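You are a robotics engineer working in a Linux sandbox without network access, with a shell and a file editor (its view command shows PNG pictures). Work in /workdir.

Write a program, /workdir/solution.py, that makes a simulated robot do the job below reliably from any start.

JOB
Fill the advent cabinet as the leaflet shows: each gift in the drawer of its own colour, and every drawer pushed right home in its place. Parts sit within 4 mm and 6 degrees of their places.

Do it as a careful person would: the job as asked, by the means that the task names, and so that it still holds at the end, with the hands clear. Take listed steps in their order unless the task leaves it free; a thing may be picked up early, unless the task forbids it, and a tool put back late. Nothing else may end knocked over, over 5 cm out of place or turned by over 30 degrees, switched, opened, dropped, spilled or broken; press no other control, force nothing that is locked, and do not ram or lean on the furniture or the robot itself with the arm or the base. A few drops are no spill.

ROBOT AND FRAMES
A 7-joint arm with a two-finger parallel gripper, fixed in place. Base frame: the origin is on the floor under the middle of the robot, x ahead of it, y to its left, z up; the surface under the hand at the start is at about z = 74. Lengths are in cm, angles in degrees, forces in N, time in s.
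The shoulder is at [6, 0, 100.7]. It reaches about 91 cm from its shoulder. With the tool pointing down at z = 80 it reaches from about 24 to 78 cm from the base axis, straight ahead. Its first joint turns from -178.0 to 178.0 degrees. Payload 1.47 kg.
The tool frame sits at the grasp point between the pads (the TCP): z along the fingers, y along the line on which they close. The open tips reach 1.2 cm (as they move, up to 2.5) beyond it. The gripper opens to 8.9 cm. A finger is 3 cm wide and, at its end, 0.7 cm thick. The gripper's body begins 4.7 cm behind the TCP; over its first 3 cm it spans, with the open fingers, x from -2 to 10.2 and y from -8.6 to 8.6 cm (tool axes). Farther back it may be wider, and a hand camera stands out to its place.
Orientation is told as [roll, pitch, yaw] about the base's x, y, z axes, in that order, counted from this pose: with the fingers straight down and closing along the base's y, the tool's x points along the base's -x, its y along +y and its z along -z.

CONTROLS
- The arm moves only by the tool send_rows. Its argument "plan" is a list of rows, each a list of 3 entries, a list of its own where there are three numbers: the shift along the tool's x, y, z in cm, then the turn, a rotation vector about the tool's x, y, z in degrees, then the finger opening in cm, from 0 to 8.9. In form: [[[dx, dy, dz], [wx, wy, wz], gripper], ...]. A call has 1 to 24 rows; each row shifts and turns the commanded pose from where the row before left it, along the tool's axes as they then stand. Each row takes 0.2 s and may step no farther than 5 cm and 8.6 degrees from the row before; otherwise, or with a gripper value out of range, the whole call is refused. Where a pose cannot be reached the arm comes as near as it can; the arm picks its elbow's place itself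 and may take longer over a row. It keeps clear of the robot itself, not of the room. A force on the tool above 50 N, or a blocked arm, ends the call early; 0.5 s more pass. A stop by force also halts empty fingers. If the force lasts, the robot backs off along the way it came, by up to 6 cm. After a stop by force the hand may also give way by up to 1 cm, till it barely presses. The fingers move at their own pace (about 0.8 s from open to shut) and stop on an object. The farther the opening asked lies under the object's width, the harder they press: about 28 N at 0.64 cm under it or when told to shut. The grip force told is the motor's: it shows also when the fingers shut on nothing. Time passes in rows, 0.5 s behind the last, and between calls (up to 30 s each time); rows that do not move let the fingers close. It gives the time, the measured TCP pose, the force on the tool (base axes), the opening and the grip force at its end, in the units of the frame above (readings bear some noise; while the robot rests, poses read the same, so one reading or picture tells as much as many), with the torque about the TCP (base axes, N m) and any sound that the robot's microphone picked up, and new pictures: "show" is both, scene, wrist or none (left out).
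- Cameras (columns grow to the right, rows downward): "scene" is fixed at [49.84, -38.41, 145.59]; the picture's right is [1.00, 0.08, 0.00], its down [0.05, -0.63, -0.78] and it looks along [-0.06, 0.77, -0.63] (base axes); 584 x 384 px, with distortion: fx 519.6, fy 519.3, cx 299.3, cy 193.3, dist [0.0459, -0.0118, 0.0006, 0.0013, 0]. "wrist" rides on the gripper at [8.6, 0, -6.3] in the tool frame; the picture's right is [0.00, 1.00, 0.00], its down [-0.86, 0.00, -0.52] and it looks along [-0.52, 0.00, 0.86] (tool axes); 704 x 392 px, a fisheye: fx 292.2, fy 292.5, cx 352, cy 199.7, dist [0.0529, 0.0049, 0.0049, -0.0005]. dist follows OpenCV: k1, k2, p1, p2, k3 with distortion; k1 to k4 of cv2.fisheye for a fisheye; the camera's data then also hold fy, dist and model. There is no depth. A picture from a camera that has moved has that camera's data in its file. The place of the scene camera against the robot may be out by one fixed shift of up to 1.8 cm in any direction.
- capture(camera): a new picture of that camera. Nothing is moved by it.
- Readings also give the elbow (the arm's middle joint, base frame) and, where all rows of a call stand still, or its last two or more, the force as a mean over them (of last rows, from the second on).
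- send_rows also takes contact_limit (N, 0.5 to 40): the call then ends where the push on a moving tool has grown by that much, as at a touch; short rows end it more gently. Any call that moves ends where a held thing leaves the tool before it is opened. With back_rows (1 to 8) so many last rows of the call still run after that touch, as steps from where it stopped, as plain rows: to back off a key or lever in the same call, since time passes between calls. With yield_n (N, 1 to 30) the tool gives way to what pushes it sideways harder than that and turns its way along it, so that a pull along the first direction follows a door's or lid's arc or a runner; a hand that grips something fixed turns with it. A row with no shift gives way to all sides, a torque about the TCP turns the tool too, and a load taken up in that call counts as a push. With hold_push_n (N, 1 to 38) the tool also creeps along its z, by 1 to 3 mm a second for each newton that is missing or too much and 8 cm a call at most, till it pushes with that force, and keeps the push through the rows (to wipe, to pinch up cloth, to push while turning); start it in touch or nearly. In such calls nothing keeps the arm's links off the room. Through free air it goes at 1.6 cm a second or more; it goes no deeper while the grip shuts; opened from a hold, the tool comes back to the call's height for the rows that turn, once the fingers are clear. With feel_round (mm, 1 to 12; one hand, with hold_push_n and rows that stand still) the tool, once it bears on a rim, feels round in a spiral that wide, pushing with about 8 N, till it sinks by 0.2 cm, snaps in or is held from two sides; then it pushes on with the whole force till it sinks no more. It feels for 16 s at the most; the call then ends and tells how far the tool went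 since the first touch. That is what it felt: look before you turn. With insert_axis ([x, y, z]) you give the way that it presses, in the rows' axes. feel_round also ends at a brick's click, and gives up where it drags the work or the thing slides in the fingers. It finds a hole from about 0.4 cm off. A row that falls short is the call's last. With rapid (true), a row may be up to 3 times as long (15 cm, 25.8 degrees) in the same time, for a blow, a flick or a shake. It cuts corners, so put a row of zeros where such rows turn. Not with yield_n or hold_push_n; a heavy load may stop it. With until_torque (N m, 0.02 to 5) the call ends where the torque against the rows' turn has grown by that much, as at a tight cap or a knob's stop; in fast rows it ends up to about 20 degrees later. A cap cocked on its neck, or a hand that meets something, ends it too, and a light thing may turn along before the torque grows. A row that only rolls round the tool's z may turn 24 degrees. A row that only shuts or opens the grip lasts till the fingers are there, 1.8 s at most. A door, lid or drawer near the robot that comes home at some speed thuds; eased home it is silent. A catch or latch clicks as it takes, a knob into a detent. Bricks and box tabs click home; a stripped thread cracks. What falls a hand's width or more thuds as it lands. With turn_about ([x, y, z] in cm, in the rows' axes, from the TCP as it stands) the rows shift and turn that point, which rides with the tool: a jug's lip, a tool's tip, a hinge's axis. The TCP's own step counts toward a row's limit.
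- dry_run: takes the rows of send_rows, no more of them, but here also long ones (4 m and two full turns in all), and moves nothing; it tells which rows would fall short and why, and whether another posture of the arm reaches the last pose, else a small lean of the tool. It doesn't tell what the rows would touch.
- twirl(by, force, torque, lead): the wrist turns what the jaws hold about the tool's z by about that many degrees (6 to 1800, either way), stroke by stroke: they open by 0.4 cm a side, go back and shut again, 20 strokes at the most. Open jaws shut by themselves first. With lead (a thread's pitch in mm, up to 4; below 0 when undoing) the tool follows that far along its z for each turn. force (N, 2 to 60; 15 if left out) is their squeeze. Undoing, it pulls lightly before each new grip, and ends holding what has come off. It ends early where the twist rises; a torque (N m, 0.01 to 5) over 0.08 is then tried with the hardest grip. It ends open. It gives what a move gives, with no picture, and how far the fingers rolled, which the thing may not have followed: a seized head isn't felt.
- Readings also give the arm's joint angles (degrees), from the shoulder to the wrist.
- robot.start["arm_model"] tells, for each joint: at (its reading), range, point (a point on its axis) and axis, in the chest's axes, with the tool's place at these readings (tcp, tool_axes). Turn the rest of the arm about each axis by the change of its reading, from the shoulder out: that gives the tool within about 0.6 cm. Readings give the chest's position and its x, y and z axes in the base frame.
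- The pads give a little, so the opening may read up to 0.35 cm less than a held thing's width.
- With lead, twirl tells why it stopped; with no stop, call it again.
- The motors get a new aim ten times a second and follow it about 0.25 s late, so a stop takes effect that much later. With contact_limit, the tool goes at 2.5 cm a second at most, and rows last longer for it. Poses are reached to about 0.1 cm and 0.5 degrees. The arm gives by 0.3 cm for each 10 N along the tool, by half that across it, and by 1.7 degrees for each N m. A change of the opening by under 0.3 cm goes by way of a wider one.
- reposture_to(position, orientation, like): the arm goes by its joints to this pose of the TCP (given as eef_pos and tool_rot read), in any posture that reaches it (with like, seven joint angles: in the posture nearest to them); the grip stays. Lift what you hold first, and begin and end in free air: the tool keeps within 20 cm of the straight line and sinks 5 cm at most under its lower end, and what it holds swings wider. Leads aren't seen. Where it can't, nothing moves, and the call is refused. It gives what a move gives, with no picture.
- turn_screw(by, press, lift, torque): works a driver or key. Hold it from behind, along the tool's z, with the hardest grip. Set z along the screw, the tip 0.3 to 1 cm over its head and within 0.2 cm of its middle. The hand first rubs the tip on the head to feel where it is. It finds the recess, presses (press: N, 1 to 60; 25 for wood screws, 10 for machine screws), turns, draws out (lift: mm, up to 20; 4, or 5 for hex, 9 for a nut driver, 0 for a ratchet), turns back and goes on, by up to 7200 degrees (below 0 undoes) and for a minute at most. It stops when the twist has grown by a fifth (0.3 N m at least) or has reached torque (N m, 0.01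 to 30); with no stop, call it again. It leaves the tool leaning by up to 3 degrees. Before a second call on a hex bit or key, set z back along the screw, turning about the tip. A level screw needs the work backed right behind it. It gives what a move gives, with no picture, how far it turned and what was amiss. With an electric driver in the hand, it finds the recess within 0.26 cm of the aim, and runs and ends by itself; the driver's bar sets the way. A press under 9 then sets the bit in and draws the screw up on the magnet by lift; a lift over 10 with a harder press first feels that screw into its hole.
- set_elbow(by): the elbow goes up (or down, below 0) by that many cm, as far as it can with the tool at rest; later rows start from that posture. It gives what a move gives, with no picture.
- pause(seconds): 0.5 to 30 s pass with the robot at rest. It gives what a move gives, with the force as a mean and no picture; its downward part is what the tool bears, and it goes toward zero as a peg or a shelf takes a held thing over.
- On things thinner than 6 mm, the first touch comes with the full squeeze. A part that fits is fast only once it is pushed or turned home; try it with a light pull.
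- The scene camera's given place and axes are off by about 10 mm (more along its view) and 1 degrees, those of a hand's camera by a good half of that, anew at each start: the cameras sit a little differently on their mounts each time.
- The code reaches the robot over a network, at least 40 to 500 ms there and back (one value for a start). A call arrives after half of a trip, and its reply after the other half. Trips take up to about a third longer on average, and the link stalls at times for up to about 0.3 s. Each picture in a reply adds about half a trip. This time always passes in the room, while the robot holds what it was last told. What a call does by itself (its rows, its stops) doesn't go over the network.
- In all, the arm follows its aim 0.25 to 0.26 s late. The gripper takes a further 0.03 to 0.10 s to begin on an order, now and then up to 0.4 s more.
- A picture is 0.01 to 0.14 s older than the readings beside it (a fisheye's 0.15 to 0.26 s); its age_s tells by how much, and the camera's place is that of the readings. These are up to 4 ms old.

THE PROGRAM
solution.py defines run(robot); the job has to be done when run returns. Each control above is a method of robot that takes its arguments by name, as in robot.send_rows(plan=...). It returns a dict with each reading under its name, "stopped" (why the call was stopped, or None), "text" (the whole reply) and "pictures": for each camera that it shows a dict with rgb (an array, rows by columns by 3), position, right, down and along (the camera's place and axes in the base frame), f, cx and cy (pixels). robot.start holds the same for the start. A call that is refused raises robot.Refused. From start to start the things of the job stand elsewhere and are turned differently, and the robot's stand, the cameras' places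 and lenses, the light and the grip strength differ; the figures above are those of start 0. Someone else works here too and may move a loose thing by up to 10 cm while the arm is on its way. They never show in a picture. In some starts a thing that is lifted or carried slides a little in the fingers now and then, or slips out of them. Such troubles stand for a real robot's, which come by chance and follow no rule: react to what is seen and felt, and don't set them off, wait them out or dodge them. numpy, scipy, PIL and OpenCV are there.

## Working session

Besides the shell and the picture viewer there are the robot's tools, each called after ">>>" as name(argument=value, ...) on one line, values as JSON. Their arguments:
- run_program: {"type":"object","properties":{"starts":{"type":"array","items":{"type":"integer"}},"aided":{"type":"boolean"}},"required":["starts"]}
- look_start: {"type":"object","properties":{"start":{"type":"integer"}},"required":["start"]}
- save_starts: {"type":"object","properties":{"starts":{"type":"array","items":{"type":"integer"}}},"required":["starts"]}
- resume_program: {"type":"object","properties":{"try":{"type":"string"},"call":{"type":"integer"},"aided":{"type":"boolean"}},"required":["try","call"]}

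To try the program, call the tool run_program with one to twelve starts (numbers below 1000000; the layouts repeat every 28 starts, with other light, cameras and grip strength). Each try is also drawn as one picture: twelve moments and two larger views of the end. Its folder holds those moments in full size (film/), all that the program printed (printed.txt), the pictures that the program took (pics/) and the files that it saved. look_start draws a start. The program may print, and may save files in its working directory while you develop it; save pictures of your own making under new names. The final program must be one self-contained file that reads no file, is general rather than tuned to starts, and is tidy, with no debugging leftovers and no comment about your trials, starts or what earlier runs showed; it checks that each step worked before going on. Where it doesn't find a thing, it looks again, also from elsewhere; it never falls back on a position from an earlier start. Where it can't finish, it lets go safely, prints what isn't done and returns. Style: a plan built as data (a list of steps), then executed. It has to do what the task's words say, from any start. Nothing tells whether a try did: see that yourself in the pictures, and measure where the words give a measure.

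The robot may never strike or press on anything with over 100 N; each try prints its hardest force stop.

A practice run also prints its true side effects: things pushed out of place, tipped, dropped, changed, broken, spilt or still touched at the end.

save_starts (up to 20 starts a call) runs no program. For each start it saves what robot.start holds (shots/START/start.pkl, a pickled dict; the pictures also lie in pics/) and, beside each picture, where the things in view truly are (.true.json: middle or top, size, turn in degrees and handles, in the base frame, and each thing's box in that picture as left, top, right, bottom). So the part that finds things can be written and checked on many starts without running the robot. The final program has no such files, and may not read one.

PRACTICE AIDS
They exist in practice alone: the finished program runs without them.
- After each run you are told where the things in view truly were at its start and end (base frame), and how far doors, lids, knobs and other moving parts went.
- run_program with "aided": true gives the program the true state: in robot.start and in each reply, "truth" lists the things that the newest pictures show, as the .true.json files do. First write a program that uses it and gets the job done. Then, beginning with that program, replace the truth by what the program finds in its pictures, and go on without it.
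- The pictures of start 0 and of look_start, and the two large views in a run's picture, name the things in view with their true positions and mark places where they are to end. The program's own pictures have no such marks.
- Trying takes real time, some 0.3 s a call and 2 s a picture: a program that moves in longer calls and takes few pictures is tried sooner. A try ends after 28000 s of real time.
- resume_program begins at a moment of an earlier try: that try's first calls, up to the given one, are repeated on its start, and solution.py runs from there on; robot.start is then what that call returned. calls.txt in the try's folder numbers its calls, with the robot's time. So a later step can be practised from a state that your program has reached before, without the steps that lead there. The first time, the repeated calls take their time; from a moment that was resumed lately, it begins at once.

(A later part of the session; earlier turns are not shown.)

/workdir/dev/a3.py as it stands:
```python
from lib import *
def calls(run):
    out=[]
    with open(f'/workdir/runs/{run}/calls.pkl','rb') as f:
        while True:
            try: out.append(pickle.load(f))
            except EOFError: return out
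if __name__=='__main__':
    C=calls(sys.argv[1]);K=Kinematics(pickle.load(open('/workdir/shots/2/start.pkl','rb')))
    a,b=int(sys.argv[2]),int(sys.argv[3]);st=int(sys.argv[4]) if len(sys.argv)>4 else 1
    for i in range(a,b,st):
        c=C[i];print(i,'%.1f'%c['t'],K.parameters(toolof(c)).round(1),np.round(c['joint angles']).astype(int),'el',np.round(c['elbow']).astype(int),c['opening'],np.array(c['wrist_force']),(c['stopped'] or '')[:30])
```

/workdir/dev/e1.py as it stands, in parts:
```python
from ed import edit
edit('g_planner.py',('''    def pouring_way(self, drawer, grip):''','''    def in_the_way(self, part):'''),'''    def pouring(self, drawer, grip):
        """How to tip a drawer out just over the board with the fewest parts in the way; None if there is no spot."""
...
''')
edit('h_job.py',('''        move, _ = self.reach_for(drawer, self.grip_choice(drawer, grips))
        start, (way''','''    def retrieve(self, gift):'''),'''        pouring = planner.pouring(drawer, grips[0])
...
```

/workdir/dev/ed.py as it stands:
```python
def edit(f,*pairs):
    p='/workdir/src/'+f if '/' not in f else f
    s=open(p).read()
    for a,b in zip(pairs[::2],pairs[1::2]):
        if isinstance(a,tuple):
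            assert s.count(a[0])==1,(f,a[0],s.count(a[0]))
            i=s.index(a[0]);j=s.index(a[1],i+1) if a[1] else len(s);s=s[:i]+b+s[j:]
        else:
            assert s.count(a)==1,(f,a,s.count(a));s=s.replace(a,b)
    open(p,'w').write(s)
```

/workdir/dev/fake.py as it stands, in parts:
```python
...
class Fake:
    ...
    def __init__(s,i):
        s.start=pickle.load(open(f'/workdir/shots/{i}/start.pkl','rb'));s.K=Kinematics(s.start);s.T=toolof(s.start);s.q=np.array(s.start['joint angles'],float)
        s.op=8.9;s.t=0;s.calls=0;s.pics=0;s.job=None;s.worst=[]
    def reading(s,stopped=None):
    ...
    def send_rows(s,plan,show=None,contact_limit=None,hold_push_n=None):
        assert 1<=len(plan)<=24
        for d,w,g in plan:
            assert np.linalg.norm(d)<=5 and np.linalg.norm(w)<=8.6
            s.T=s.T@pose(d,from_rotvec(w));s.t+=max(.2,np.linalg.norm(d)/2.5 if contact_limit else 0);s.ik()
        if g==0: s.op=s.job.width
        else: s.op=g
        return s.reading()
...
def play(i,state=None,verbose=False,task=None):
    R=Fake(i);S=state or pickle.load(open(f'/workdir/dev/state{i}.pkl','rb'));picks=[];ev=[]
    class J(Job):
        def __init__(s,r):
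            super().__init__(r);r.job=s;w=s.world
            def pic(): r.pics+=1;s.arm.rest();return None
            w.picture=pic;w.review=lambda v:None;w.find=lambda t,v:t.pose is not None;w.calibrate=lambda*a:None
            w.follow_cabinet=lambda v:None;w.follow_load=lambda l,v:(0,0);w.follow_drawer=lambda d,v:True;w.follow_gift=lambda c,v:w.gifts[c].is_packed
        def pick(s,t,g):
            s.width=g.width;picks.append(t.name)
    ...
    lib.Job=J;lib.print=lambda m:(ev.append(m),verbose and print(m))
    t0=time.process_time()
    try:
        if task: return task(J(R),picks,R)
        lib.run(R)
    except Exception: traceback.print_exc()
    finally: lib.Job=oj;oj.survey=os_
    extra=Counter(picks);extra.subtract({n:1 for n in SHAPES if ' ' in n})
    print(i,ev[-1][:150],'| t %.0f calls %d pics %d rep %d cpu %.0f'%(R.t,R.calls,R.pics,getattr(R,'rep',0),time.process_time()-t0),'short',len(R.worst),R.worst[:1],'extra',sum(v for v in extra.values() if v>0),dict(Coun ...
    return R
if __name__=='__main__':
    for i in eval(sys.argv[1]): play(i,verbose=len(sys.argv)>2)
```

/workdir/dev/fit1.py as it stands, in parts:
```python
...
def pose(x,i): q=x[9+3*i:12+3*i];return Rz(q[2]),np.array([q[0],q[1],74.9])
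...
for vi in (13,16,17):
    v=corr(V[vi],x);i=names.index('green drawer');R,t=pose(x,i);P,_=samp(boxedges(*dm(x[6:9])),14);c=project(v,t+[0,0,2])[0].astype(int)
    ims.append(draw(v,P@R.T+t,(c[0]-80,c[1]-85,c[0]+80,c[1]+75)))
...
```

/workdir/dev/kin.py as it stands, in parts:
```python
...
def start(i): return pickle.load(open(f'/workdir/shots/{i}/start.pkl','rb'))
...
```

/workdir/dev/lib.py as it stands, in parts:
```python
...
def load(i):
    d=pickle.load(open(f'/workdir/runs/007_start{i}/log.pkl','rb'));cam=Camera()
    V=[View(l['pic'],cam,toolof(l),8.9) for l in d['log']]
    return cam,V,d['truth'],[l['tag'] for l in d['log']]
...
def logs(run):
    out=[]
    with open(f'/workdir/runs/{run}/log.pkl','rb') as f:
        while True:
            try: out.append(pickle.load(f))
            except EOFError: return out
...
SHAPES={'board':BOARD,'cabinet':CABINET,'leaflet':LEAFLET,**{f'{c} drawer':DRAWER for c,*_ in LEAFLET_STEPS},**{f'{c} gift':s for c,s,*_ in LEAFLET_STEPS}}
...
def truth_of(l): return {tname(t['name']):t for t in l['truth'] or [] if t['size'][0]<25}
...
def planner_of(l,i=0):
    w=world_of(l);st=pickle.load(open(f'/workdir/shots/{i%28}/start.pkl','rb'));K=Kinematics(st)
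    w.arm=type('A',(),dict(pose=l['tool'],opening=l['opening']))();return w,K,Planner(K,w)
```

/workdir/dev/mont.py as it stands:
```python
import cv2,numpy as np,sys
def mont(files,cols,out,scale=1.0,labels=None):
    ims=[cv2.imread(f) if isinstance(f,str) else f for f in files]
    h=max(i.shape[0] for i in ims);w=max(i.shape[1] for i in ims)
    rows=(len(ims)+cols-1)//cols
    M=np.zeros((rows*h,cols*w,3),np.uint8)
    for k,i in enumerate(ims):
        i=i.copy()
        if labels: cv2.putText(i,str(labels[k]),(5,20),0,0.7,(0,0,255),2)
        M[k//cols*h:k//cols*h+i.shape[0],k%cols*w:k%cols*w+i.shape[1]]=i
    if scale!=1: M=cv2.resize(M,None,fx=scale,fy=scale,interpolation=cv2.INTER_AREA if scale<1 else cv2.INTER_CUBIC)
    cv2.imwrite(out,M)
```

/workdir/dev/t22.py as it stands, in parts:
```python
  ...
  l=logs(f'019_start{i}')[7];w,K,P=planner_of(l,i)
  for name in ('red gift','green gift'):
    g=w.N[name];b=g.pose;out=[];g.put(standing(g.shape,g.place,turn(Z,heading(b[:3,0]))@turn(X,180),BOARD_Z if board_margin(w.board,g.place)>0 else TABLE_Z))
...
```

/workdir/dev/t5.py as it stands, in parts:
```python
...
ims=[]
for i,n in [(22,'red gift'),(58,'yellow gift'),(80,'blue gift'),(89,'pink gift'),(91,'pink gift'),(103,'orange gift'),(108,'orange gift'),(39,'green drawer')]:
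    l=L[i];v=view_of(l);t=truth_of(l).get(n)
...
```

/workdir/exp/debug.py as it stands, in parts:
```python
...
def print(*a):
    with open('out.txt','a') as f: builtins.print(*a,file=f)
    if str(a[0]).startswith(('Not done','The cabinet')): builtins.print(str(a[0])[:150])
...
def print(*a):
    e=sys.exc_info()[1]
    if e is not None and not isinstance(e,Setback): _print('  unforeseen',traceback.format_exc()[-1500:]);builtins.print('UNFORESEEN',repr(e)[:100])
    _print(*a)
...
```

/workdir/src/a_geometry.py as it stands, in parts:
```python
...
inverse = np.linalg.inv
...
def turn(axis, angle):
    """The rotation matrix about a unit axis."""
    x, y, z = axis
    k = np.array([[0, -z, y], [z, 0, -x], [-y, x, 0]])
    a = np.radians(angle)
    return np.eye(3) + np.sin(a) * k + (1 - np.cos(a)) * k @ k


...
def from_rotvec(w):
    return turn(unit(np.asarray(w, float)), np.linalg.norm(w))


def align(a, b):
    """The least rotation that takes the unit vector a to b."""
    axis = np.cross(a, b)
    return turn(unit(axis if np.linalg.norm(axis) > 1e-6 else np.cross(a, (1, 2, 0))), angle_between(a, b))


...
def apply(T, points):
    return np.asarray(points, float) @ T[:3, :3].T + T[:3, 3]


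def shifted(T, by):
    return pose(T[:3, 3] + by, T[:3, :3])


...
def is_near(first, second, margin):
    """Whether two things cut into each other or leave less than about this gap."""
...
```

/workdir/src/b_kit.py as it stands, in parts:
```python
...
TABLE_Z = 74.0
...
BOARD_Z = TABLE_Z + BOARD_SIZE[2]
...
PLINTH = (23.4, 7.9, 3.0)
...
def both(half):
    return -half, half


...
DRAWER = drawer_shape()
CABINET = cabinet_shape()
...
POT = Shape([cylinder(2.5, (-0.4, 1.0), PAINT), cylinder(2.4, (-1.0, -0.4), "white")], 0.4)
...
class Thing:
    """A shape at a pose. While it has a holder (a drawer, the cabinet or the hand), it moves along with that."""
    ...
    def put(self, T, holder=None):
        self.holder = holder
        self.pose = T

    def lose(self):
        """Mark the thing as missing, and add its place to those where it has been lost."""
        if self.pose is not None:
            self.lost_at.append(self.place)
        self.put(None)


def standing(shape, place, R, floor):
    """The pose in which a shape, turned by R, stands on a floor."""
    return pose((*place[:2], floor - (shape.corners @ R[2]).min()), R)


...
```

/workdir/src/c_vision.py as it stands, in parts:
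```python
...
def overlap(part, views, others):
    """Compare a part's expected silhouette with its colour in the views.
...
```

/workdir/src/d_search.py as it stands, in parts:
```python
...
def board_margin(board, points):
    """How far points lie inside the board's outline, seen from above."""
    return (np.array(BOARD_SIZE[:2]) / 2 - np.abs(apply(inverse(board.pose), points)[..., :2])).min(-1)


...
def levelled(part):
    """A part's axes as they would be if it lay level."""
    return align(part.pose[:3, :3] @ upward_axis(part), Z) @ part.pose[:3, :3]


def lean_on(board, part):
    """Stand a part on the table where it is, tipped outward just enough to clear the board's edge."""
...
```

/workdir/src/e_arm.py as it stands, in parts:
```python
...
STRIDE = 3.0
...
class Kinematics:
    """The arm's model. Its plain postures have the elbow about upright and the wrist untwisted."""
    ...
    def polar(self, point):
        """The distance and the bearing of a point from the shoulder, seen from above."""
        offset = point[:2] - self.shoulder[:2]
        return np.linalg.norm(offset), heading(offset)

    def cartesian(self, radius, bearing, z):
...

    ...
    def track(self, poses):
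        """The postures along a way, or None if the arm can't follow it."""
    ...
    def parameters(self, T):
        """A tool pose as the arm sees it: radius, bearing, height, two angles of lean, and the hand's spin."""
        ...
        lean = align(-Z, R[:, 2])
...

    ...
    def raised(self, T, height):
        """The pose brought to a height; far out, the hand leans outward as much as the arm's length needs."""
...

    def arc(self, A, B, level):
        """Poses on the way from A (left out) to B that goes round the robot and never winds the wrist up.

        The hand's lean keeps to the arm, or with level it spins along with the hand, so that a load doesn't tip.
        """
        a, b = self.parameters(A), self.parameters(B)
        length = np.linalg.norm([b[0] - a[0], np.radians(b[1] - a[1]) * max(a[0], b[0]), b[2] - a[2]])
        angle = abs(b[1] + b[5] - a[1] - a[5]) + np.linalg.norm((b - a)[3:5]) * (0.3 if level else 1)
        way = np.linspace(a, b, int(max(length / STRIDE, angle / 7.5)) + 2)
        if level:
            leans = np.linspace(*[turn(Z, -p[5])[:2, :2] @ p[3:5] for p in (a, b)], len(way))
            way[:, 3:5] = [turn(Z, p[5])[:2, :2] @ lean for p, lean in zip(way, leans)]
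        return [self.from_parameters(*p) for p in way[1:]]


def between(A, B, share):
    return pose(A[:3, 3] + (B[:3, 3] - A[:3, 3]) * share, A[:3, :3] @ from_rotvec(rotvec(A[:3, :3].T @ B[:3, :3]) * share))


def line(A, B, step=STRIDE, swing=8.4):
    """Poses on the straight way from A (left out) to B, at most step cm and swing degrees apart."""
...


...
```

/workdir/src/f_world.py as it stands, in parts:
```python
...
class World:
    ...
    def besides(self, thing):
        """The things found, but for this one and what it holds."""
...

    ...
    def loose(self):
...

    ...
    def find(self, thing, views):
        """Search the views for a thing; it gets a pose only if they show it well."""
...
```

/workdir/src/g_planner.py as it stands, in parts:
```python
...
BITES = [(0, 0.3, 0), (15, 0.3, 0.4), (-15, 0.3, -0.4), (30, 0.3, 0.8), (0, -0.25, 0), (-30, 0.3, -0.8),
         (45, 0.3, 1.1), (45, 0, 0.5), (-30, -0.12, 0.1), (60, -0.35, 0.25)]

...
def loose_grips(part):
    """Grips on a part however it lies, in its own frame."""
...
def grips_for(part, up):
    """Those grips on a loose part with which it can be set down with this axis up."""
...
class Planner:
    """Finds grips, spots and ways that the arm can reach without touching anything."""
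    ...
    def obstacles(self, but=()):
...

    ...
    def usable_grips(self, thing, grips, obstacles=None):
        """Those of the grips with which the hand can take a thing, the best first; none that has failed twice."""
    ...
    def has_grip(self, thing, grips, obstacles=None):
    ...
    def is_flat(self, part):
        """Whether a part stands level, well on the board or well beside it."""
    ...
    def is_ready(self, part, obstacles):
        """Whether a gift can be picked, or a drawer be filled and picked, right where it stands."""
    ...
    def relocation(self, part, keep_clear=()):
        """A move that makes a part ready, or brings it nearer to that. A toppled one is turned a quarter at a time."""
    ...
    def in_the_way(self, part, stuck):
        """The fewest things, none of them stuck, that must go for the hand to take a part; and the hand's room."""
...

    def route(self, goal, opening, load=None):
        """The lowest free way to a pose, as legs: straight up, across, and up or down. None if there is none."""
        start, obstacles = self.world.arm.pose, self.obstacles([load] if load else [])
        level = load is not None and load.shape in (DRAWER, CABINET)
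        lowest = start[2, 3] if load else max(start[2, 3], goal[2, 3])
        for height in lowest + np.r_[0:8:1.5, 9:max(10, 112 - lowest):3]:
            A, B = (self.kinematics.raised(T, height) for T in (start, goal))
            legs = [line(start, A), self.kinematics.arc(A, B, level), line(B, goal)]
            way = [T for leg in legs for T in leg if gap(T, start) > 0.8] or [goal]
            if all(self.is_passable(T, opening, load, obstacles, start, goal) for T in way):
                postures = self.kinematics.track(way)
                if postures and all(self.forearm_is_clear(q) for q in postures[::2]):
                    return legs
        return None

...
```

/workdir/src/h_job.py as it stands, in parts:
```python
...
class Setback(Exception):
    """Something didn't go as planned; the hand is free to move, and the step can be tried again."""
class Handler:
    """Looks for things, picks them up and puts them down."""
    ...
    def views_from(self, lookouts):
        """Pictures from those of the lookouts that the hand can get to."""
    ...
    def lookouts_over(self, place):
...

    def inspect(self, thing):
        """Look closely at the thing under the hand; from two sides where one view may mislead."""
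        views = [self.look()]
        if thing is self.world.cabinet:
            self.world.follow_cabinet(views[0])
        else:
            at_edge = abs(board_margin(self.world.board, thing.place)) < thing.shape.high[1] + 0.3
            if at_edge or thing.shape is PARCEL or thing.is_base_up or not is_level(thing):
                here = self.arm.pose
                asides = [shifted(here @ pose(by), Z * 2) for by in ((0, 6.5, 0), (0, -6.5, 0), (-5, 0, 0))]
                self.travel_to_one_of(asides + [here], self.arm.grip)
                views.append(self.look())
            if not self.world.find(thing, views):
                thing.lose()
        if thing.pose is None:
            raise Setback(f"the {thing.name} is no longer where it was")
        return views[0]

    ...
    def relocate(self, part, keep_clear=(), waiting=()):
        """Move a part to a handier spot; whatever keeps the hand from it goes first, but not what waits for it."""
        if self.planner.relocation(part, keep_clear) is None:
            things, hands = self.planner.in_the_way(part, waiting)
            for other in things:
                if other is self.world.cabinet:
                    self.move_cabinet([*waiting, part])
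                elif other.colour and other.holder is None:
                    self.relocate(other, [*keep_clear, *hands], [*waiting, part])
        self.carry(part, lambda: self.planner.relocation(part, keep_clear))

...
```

```bash
cd /workdir/dev; cat > z2.py <<'E'
from lib import *
L=logs('030_start114');l=L[-1]
for i in (2,114):
    w,K,P=planner_of(l,2);K=P.kinematics=Kinematics(pickle.load(open(f'/workdir/shots/{i}/start.pkl','rb')))
    g=w.N['teal gift'];print(i,K.shoulder,np.round(K.polar(g.place)),'flat',P.is_flat(g),'margin',board_margin(w.board,g.place))
    for ob in ([],None): print([(K.parameters(g.pose@x.pose).round()[3:].tolist(),x.opening) for x in P.usable_grips(g,loose_grips(g),ob)][:6])
    things,hands=P.in_the_way(g,());print('ready',P.is_ready(g,P.obstacles([g])),'reloc',P.relocation(g) is not None,'way',[t.name for t in things],len(list(P.usable_grips(g,grips_for(g,Z)))))
E
OMP_NUM_THREADS=1 python z2.py
```

```text
2 [  5.98  -0.01 100.69] [72. 82.] flat False margin -0.6420258220168549
[]
[]
ready False reloc False way [] 0
114 [  6.01   0.   100.7 ] [72. 82.] flat False margin -0.6420258220168549
[]
[]
ready False reloc False way [] 0
```

```bash
cd /workdir/dev; cat > z3.py <<'E'
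from lib import *
L=logs('030_start119');l=L[-1]
w,K,P=planner_of(l,7);g=w.N['yellow gift']
w.cabinet.pose=pose((33.1,42.9,74.9),turn(Z,-46))
print('leaf',apply(inverse(w.leaflet.pose),(64.5,61.3,75.2)),K.polar(np.array([64.5,61.3])))
for yaw in range(0,180,15):
    g.put(standing(POT,(64.5,61.3),turn(Z,yaw)@align(Y,Z),TABLE_Z))
    print(yaw,[len(list(P.usable_grips(g,loose_grips(g),ob))) for ob in ([],[w.leaflet],None)],P.relocation(g) is not None,end=' | ')
print()
for name,up in (('yellow gift',Y),('yellow gift',Z),('green gift',Z),('green drawer',Z)):
    g=w.N[name];row=[]
    for r in (26,30,72,76,80,84,88,92):
        n=0
        for yaw in range(0,90,15):
            g.put(standing(g.shape,K.cartesian(r,75,0),turn(Z,yaw)@align(up,Z),TABLE_Z));w.board.pose=shifted(w.board.pose,-Z*5)
            n+=P.has_grip(g,loose_grips(g),[]);w.board.pose=shifted(w.board.pose,Z*5)
        row.append((r,n))
    print(name,up,row)
E
OMP_NUM_THREADS=1 timeout 500 python -u z3.py; ls ../runs/029_start119/pics | grep png | sed -n '22,50p' | tr '\n' ' '
```

```text
leaf [-22.6   15.61   1.2 ] (np.float64(84.73452661105743), np.float64(46.33888965084154))
0 [2, 0, 0] False | 15 [6, 0, 0] False | 30 [6, 0, 0] False | 45 [4, 0, 0] False | 60 [6, 0, 0] False | 75 [6, 0, 0] False | 90 [2, 0, 0] False | 105 [6, 0, 0] False | 120 [6, 0, 0] False | 135 [0, 0, 0] False | 150 [6, 0, 0] False | 165 [6, 0, 0] False | 
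yellow gift [0. 1. 0.] [(26, 6), (30, 6), (72, 6), (76, 6), (80, 6), (84, 6), (88, 2), (92, 0)]
yellow gift [0. 0. 1.] [(26, 6), (30, 6), (72, 6), (76, 6), (80, 6), (84, 6), (88, 0), (92, 0)]
green gift [0. 0. 1.] [(26, 6), (30, 6), (72, 6), (76, 6), (80, 6), (84, 4), (88, 0), (92, 0)]
green drawer [0. 0. 1.] [(26, 6), (30, 6), (72, 6), (76, 6), (80, 6), (84, 6), (88, 3), (92, 0)]
142_wrist.png 153_wrist.png 161_wrist.png 171_wrist.png 180_wrist.png 189_wrist.png 198_wrist.png 199_wrist.png 204_wrist.png 208_wrist.png 220_wrist.png 225_wrist.png 235_wrist.png 247_wrist.png 249_wrist.png 251_wrist.png 253_wrist.png 255_wrist.png 258_wrist.png 260_wrist.png 262_wrist.png 264_wrist.png 266_wrist.png 268_wrist.png 270_wrist.png 272_wrist.png 275_wrist.png 277_wrist.png 285_wrist.png 
```

```bash
cd /workdir; sed -n 234,250p runs/029_start119/calls.txt | tr '\n' ';'; for i in 235 247 249 251; do python -c "
import json;j=json.load(open('runs/029_start119/pics/${i}_wrist.json'));print($i,[round(x,1) for x in j['position']])"; done; cd dev; python - <<'E'
from mont import mont
ids=[235,247,249,251]
mont([f'/workdir/runs/029_start119/pics/{i}_wrist.png' for i in ids],2,'/tmp/v.png',0.9,ids)
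E
```

```text
234 570.0 s send_rows;235 574.6 s send_rows;236 575.8 s send_rows;237 577.5 s send_rows;238 579.1 s send_rows;239 585.5 s send_rows;240 587.5 s send_rows;241 589.8 s send_rows;242 592.8 s send_rows;243 594.4 s send_rows;244 596.6 s send_rows;245 601.4 s send_rows;246 603.2 s send_rows;247 605.3 s reposture_to;248 606.5 s send_rows;249 609.2 s send_rows;250 611.7 s send_rows;235 [15.4, 62.3, 91.9]
247 [51.9, 32.8, 108.4]
249 [62.0, 29.3, 109.6]
251 [51.9, 32.7, 108.6]
```

View /tmp/v.png

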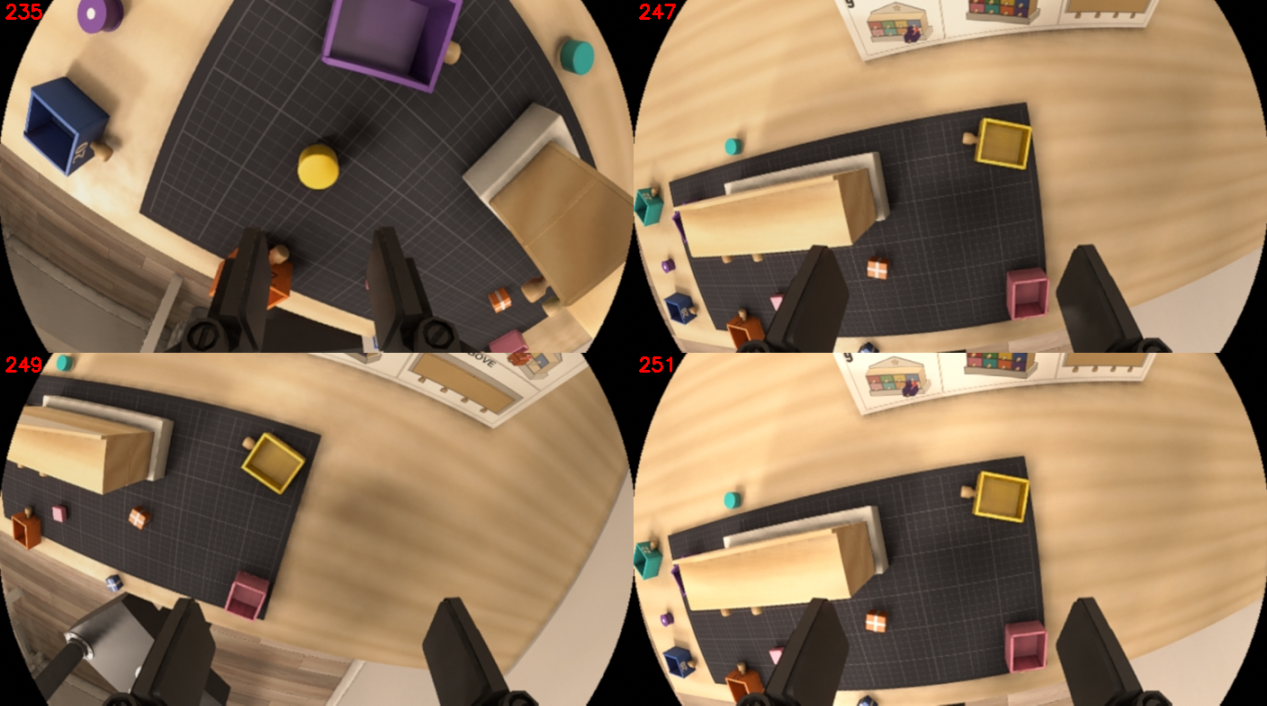

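```bash
cd /workdir/dev; cat > z4.py <<'E'
from a3 import *
import os
rows=[]
for d in sorted(glob.glob('/workdir/runs/0[123]*')):
    run=os.path.basename(d)
    if not os.path.exists(d+'/calls.pkl'): continue
    try: C=calls(run)
    except Exception: continue
    if not C or not isinstance(C[0],dict): continue
    txt=[l.split() for l in open(d+'/out.txt') if 'slipped out' in l] if os.path.exists(d+'/out.txt') else []
    ev=[i for i,c in enumerate(C) if 'left the tool' in (c.get('stopped') or '')]
    if len(ev)!=len(txt): continue
    for i,w in zip(ev,txt):
        n=w[1]+' '+w[2];p=np.array(C[i]['eef_pos']);old=truth_of({'truth':C[i].get('truth')}).get(n)
        for c in C[i+3:i+40]:
            t=truth_of({'truth':c.get('truth')}).get(n)
            if t and t!=old:
                rows.append((round(p[2]-3.7-74.9),t['name'].split()[-1],round(np.linalg.norm(np.array(t['centre'][:2])-p[:2])),t.get('tilt')));break
for k in ('reel','pot','cube','parcel','drawer'): print(k,sorted((h,d,t) for h,n,d,t in rows if n==k))
E
OMP_NUM_THREADS=1 timeout 500 python -u z4.py
```

```text
reel [(6, 5, 180)]
pot [(6, 2, 0), (14, 5, 0), (14, 7, 0)]
cube [(4, 1, 0), (6, 9, 0), (6, 12, 0), (8, 9, 90)]
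parcel [(6, 4, 0)]
drawer [(2, 7, 0), (3, 2, 0), (3, 14, 4), (4, 0, 0), (4, 4, 0), (4, 5, 0), (6, 8, 0), (7, 9, 90), (13, 2, 90)]
```

```bash
cd /workdir/dev; python - <<'E'
s=open('fake.py').read()
s=s.replace("            s.T=s.T@pose(d,from_rotvec(w));","            if s.job and s.job.load and s.job.load.colour:\n                L=s.job.load;s.H[min(3,int((L.bottom-BOARD_Z)//5))]+=1;s.H['edge']+=board_margin(s.job.world.board,L.place)<3\n            s.T=s.T@pose(d,from_rotvec(w));")
s=s.replace("s.worst=[]","s.worst=[];s.H=Counter()")
s=s.replace("'short',len(R.worst)","'H',[int(R.H[k]) for k in (0,1,2,3,'edge')],'short',len(R.worst)")
open('fake.py','w').write(s)
E
export OMP_NUM_THREADS=1; timeout 560 python -u fake.py '[7,2,3,0,1]' > a.txt 2>&1 & timeout 560 python -u fake.py '[4,5,6,8,9]' > b.txt 2>&1; wait; cat a.txt b.txt | cut -c1-160
```

```text
7 The cabinet is filled. | t 932 calls 437 pics 81 rep 2 cpu 11 H [840, 174, 195, 74, 190] short 0 [] extra 9 {}
2 The cabinet is filled. | t 916 calls 439 pics 83 rep 2 cpu 12 H [837, 165, 140, 0, 126] short 0 [] extra 9 {}
3 The cabinet is filled. | t 982 calls 469 pics 85 rep 1 cpu 11 H [945, 169, 102, 0, 119] short 0 [] extra 13 {}
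0 The cabinet is filled. | t 975 calls 454 pics 82 rep 2 cpu 13 H [894, 172, 143, 26, 176] short 0 [] extra 11 {}
1 The cabinet is filled. | t 894 calls 422 pics 83 rep 1 cpu 9 H [848, 227, 114, 40, 283] short 0 [] extra 7 {}
4 The cabinet is filled. | t 853 calls 417 pics 82 rep 1 cpu 10 H [784, 161, 43, 9, 163] short 0 [] extra 8 {}
5 The cabinet is filled. | t 878 calls 423 pics 81 rep 1 cpu 10 H [813, 162, 104, 13, 180] short 0 [] extra 8 {}
6 The cabinet is filled. | t 992 calls 474 pics 88 rep 3 cpu 11 H [926, 180, 129, 17, 251] short 0 [] extra 12 {}
8 The cabinet is filled. | t 923 calls 437 pics 81 rep 2 cpu 9 H [802, 227, 44, 65, 180] short 0 [] extra 9 {}
9 The cabinet is filled. | t 826 calls 400 pics 79 rep 2 cpu 9 H [791, 194, 78, 8, 162] short 0 [] extra 6 {}
```

```bash
cd /workdir/dev; python - <<'E'
from ed import edit
edit('e_arm.py',
("    def arc(self, A, B, level):","        if level:"),
'''    def arc(self, A, B, level, via):
        """Poses on the way from A (left out) by the places via to B. It goes round the robot and never winds the wrist up.

        The hand's lean keeps to the arm, or with level it spins along with the hand, so that a load doesn't tip.
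        """
        a, b = self.parameters(A), self.parameters(B)
        marks = np.array([a[:2], *map(self.polar, via), b[:2]])
        along = lengths_along(marks * (1, np.radians(marks[:, 0].max())))
        angle = abs(b[1] + b[5] - a[1] - a[5]) + np.linalg.norm((b - a)[3:5]) * (0.3 if level else 1)
        way = np.linspace(a, b, int(max(along[-1] / STRIDE, angle / 7.5)) + 2)
        way[:, :2] = np.transpose([np.interp(np.linspace(0, along[-1], len(way)), along, m) for m in marks.T])
''',
'''def between(A, B, share):''','''def lengths_along(points):
    """The length of the way through the points, up to each of them."""
    return np.cumsum([0, *np.linalg.norm(np.diff(points, axis=0), axis=1) + 1e-9])


def between(A, B, share):''')
edit('g_planner.py',
"(45, 0.3, 1.1), (45, 0, 0.5), (-30, -0.12, 0.1), (60, -0.35, 0.25)]","(45, 0.3, 1.1), (15, -0.36, 0.9), (45, 0, 0.5), (-30, -0.12, 0.1), (60, -0.35, 0.25)]",
("    def route(self, goal, opening, load=None):","            way = [T for leg in legs"),
'''    def detours(self, start):
        """Places before the cabinet's corners, by which a part can be carried round it instead of high over it."""
        cabinet = self.world.cabinet.pose
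        for room in (8, 13) if cabinet is not None else ():
            corners = [c for c in apply(cabinet, [(x, -room, 0) for x in both(PLINTH[0] / 2 + 5)])
                       if board_margin(self.world.board, c) > 5]
            corners.sort(key=lambda corner: np.linalg.norm(corner - start[:3, 3]))
            yield from (corners[:1], corners[1:], corners) if len(corners) == 2 else ()

    def route(self, goal, opening, load=None):
        """A free way to a pose that is low and short, as legs: straight up, across, and up or down. Else None."""
        start, obstacles = self.world.arm.pose, self.obstacles([load] if load else [])
        level = load is not None and load.shape in (DRAWER, CABINET)
        lowest = start[2, 3] if load else max(start[2, 3], goal[2, 3])
        options = itertools.product(lowest + np.r_[0:8:1.5, 9:max(10, 112 - lowest):3],
                                    [[], *(self.detours(start) if load and load.colour else ())])

        def cost(option):
            height, via = option
            return height + lengths_along([p[:2] for p in (start[:, 3], *via, goal[:, 3])])[-1] / 5

        for height, via in sorted(options, key=cost):
            A, B = (self.kinematics.raised(T, height) for T in (start, goal))
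            legs = [line(start, A), self.kinematics.arc(A, B, level, via), line(B, goal)]
''')
edit('h_job.py',
'''            things, hands = self.planner.in_the_way(part, waiting)
''','''            things, hands = self.planner.in_the_way(part, waiting)
            if not things:
                self.look_again(part)
''',
'''    def inspect(self, thing):''','''    def look_again(self, part):
        """Correct a part's place from right above it."""
        world, views = self.world, list(self.views_from(self.lookouts_over(part.place)))
        if views and not world.find(part, views) and overlap(part, views, world.besides(part)).seen > 0.8:
            part.lose()
            raise Setback(f"the {part.name} is no longer where it was")

    def inspect(self, thing):''')
E
grep -n "\.arc(" ../src/*.py; sed -n '/^def overlap/,/^def likeness/p' ../src/c_vision.py | head -30; export OMP_NUM_THREADS=1; python z2.py; timeout 500 python -u fake.py '[7,2,3,0,1]' > a.txt 2>&1 & timeout 500 python -u fake.py '[4,5,6,8,9]' > b.txt 2>&1; wait; cat a.txt b.txt | cut -c1-160
```

```text
../src/g_planner.py:355:            legs = [line(start, A), self.kinematics.arc(A, B, level, via), line(B, goal)]
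def overlap(part, views, others):
    """Compare a part's expected silhouette with its colour in the views.

    Gives the overlap over the union; how much of its knob, base or ribbon has the colour of that, less a half,
    and how much the part's own instead; and the number of views' worth seen.
    """
    common = union = trim = stray = trim_area = seen = 0
    for view in views:
        points, hit, painted, free = silhouette(part, view, others)
        pixels = view.project(points)
        paint = lookup(view.paint(part.paint), pixels)
        weight = (30 / np.linalg.norm(part.place - view.eye)) ** 2
        common += weight * (paint * painted)[free].sum()
        union += weight * np.maximum(paint * (painted | ~hit | (part.shape is not PARCEL)), painted)[free].sum()
        seen += (painted & free).sum() / max(40, painted.sum())
        trimmed = free & hit & ~painted
        if trimmed.any():
            trim += weight * (lookup(view.paint(part.shape.solids[-1].finish), pixels[trimmed]) - 0.5).sum()
            stray += weight * paint[trimmed].sum()
            trim_area += weight * trimmed.sum()
    return Overlap(common / (union + 1), trim / (trim_area + 10), stray / (trim_area + 10), seen)


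def centre_on_colour(part, views, others):
    """Shift a part over the table till its silhouette has the same middle as the patch of its colour."""
    for _ in range(3):
        shift, total = np.zeros(3), 0.1
        for view in views:
            points, _, painted, free = silhouette(part, view, others, 1.3)
            shown, expected = lookup(view.paint(part.paint), view.project(points)) * free, painted & free
2 [  5.98  -0.01 100.69] [72. 82.] flat False margin -0.6420258220168549
[([-0.0, -15.0, -1.0], np.float64(4.2)), ([7.0, -13.0, 29.0], np.float64(4.2)), ([-8.0, -13.0, -31.0], np.float64(4.2)), ([13.0, -8.0, 59.0], np.float64(4.2)), ([-13.0, -7.0, -61.0], np.float64(4.2)), ([-0.0, -15.0, -1.0], np.float64(3.4))]
[([7.0, -13.0, 29.0], np.float64(4.2)), ([13.0, -8.0, 59.0], np.float64(4.2)), ([7.0, -13.0, 29.0], np.float64(3.4)), ([13.0, -8.0, 59.0], np.float64(3.4))]
ready False reloc True way ['teal drawer'] 4
114 [  6.01   0.   100.7 ] [72. 82.] flat False margin -0.6420258220168549
[([-0.0, -15.0, -1.0], np.float64(4.2)), ([7.0, -13.0, 29.0], np.float64(4.2)), ([-8.0, -13.0, -31.0], np.float64(4.2)), ([13.0, -8.0, 59.0], np.float64(4.2)), ([-13.0, -7.0, -61.0], np.float64(4.2)), ([-0.0, -15.0, -1.0], np.float64(3.4))]
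[([7.0, -13.0, 29.0], np.float64(4.2)), ([13.0, -8.0, 59.0], np.float64(4.2)), ([7.0, -13.0, 29.0], np.float64(3.4)), ([13.0, -8.0, 59.0], np.float64(3.4))]
ready False reloc True way ['teal drawer'] 4
7 The cabinet is filled. | t 904 calls 424 pics 80 rep 2 cpu 12 H [845, 236, 150, 12, 185] short 0 [] extra 8 {}
2 The cabinet is filled. | t 876 calls 423 pics 82 rep 1 cpu 13 H [838, 180, 53, 0, 125] short 0 [] extra 8 {}
3 The cabinet is filled. | t 976 calls 469 pics 85 rep 1 cpu 13 H [929, 211, 46, 0, 118] short 0 [] extra 13 {}
0 The cabinet is filled. | t 968 calls 453 pics 82 rep 2 cpu 15 H [883, 222, 93, 0, 166] short 0 [] extra 11 {}
1 The cabinet is filled. | t 886 calls 421 pics 83 rep 2 cpu 10 H [875, 281, 32, 0, 280] short 0 [] extra 7 {}
4 The cabinet is filled. | t 844 calls 416 pics 82 rep 1 cpu 11 H [773, 165, 24, 0, 163] short 0 [] extra 8 {}
5 The cabinet is filled. | t 866 calls 420 pics 81 rep 1 cpu 10 H [859, 174, 12, 0, 174] short 0 [] extra 8 {}
6 The cabinet is filled. | t 975 calls 470 pics 88 rep 2 cpu 13 H [934, 216, 40, 0, 251] short 0 [] extra 12 {}
8 The cabinet is filled. | t 914 calls 436 pics 81 rep 2 cpu 10 H [817, 278, 0, 0, 156] short 0 [] extra 9 {}
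9 The cabinet is filled. | t 818 calls 400 pics 79 rep 3 cpu 11 H [805, 194, 12, 0, 162] short 0 [] extra 6 {}
```

```bash
cd /workdir/dev; cat > z5.py <<'E'
from fake import *
import lib
S=[];orig=Planner.route;oa=Kinematics.arc;last=[0]
def arc(s,A,B,level,via): last[0]=len(via);return oa(s,A,B,level,via)
Kinematics.arc=arc
def route(s,goal,opening,load=None):
    legs=orig(s,goal,opening,load)
    if legs and load and load.shape is DRAWER and s.world.gifts[load.colour].holder is load:
        q=np.array(s.kinematics.track([s.world.arm.pose]+[T for l in legs for T in l]))
        S.append((last[0],int(q[0,5]),int(q[:,5].min()),int(q[-1,5]),int(np.abs(np.diff(q[:,4])).max())))
    return legs
Planner.route=route
for i in eval(sys.argv[1]):
    del S[:];play(i);print('   ',S)
E
export OMP_NUM_THREADS=1; timeout 500 python -u z5.py '[7,2,3,0]' > a.txt 2>&1 & timeout 500 python -u z5.py '[4,5,6,8]' > b.txt 2>&1; wait; cat a.txt b.txt | grep -v filled
```

```text
    [(0, 22, 11, 13, 11), (0, 26, -2, 6, 42), (1, 62, 1, 3, 18), (1, 13, -1, -1, 11), (0, 6, 4, 11, 23), (1, 22, -2, 6, 32), (0, 69, 0, 1, 31), (1, 23, -6, -3, 66)]
    [(1, 14, 11, 12, 7), (1, 22, -2, 7, 46), (0, 22, -2, 2, 45), (0, 52, -1, -1, 17), (1, 61, 9, 9, 2), (1, 23, 5, 5, 17), (0, 22, -10, -10, 14), (1, 23, -8, -8, 20)]
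    [(1, 20, 14, 17, 8), (0, 21, -2, 12, 52), (1, 22, -2, 7, 43), (1, 24, 1, 2, 17), (2, 21, -5, 14, 56), (0, 21, -19, -19, 15), (0, 42, 4, 5, 17), (1, 21, -11, -8, 16)]
    [(1, 83, 21, 22, 3), (0, 21, 10, 18, 16), (1, 23, -5, 13, 91), (0, 53, 8, 8, 14), (0, 72, 10, 19, 19), (0, 22, -26, -26, 7), (0, 21, -2, 11, 53), (1, 22, 4, 6, 25)]
    [(0, 21, 10, 13, 11), (0, 31, 15, 18, 8), (0, 22, 19, 22, 6), (1, 35, 27, 27, 4), (0, 23, 10, 11, 2), (1, 22, 15, 15, 9), (0, 18, 18, 19, 6), (1, 29, 22, 23, 3)]
    [(0, 21, -4, 13, 28), (1, 76, -4, 7, 27), (1, 48, -2, 6, 34), (0, 22, -5, 0, 30), (1, 10, -9, 2, 25), (0, 22, -9, -1, 21), (0, 16, -19, -19, 14), (0, 23, -18, -18, 9)]
    [(0, 22, 6, 8, 11), (1, 21, 1, 3, 26), (1, 12, -6, -2, 21), (0, 22, -2, -2, 9), (1, 21, 4, 6, 17), (1, 23, -2, 1, 30), (1, 22, -14, -14, 27), (0, 21, -6, -5, 24)]
    [(0, 21, -4, -1, 41), (0, 79, -4, 1, 46), (0, 23, 3, 6, 15), (2, 67, 9, 11, 11), (0, 22, -4, -4, 5), (1, 23, 0, 0, 16), (1, 21, 4, 4, 11), (0, 22, 7, 8, 8)]
```

```bash
cd /workdir/dev; cat > z6.py <<'E'
from fake import *
def scattered(seed):
    i=seed%28;S=pickle.load(open(f'/workdir/dev/state{i}.pkl','rb'));rng=np.random.default_rng(seed)
    N={n:Thing(n,SHAPES[n],n.split()[0] if ' ' in n else None,T) for n,T in S.items()}
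    for n,t in N.items():
        if ' ' not in n: continue
        old=t.pose;R0_=levelled(t)
        for _ in range(30):
            p=old[:3,3]+np.r_[rng.uniform(-4,4,2),0];m=board_margin(N['board'],p);r=np.hypot(p[0]-6,p[1])
            t.put(standing(t.shape,p,turn(Z,rng.uniform(0,360))@R0_,BOARD_Z if m>0 else TABLE_Z))
            if -t.shape.radius<m<0 and (t.shape is DRAWER or m>-.6 or rng.random()<.5): lean_on(N['board'],t)
            if 27<r<82 and not any(is_near(t,o,.6 if o.colour else 1.5 if o.name=='cabinet' else 6) for o in N.values() if o is not t and o.name!='board'): break
        else: t.put(old)
    return {n:t.pose for n,t in N.items()}
if __name__=='__main__':
    for s in eval(sys.argv[1]): print('seed',s,end=' ');play(s%28,scattered(s))
E
export OMP_NUM_THREADS=1; timeout 560 python -u z6.py 'range(0,28)' > a.txt 2>&1 & timeout 560 python -u z6.py 'range(28,56)' > b.txt 2>&1; wait; cat a.txt b.txt | grep -c filled; cat a.txt b.txt | grep -v '{}$' | sed -E 's/ calls.*extra/ extra/' | cut -c1-330
```

```text
53
seed 3       nogrip orange gift [49. 63.] z 75.8 tilt 0 margin 13.7 leaf [-32.92 -19.11   1.81] cab [ 1.35 -5.22  0.91] [56, 56, 4, 0]
3 Not done: put the orange gift into its drawer; centre the orange gift; slide the orange drawer into its cell; push the orange drawer home | t 1223 extra 23 {"the orange gift can't be gripped as it lies": 12}
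seed 30       noway [ 51.  61.  80.  16. -42.  20.] -> [ 48.  68.  82. -45.  -5. -83.] load yellow gift post [ 85.79  23.33  -0.57 118.95 -52.15  61.23 136.64] touch [] ['relocate', 'carry', 'set_down']
2 The cabinet is filled. | t 929 extra 10 {'there is no free way': 5}
seed 39       nogrip pink gift [79. 70.] z 74.9 tilt 0 margin -0.9 leaf [-54.35  -5.44   0.9 ] cab [-17.47   9.44   0.  ] [0, 0, 0, 0]
11 Not done: put the pink gift into its drawer; centre the pink gift; slide the pink drawer into its cell; push the pink drawer home | t 1001 extra 10 {"the pink gift can't be gripped as it lies": 12}
seed 47       nogrip purple drawer [49. 43.] z 76.7 tilt 0 margin 11.5 leaf [-15.17 -18.38   2.7 ] cab [17.87 -2.66  1.74] [78, 78, 30, 27]
19 Not done: put the purple gift into its drawer; centre the purple gift; slide the purple drawer into its cell; push the purple drawer home | t 1117 extra 19 {"the purple drawer can't be gripped as it lies": 12}
```

```bash
cd /workdir/dev; cat > z7.py <<'E'
from z6 import *
import lib
o=Handler.reach_for
def rf(s,t,choose):
    try: return o(s,t,choose)
    except Setback:
        P=s.planner;print([f.name for f in traceback.extract_stack()[-8:-1]],t.name,'load',s.load and s.load.name,'flat',P.is_flat(t),'ready',P.is_ready(t,P.obstacles([t])),'reloc',P.relocation(t) is not None,t.tilt,t.place,[x.name for x in s.world.loose()],len(P.failures),s.world.cabinet.place);sys.exit()
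Handler.reach_for=rf
play(47%28,scattered(47))
E
OMP_NUM_THREADS=1 python z7.py
```

```text
['<module>', 'play', 'run', 'pack', 'reach_for'] purple drawer load purple gift flat True ready True reloc True 0.0 [41.62 33.33 76.7 ] ['purple drawer'] 0 [30.88 47.86 74.96]
```

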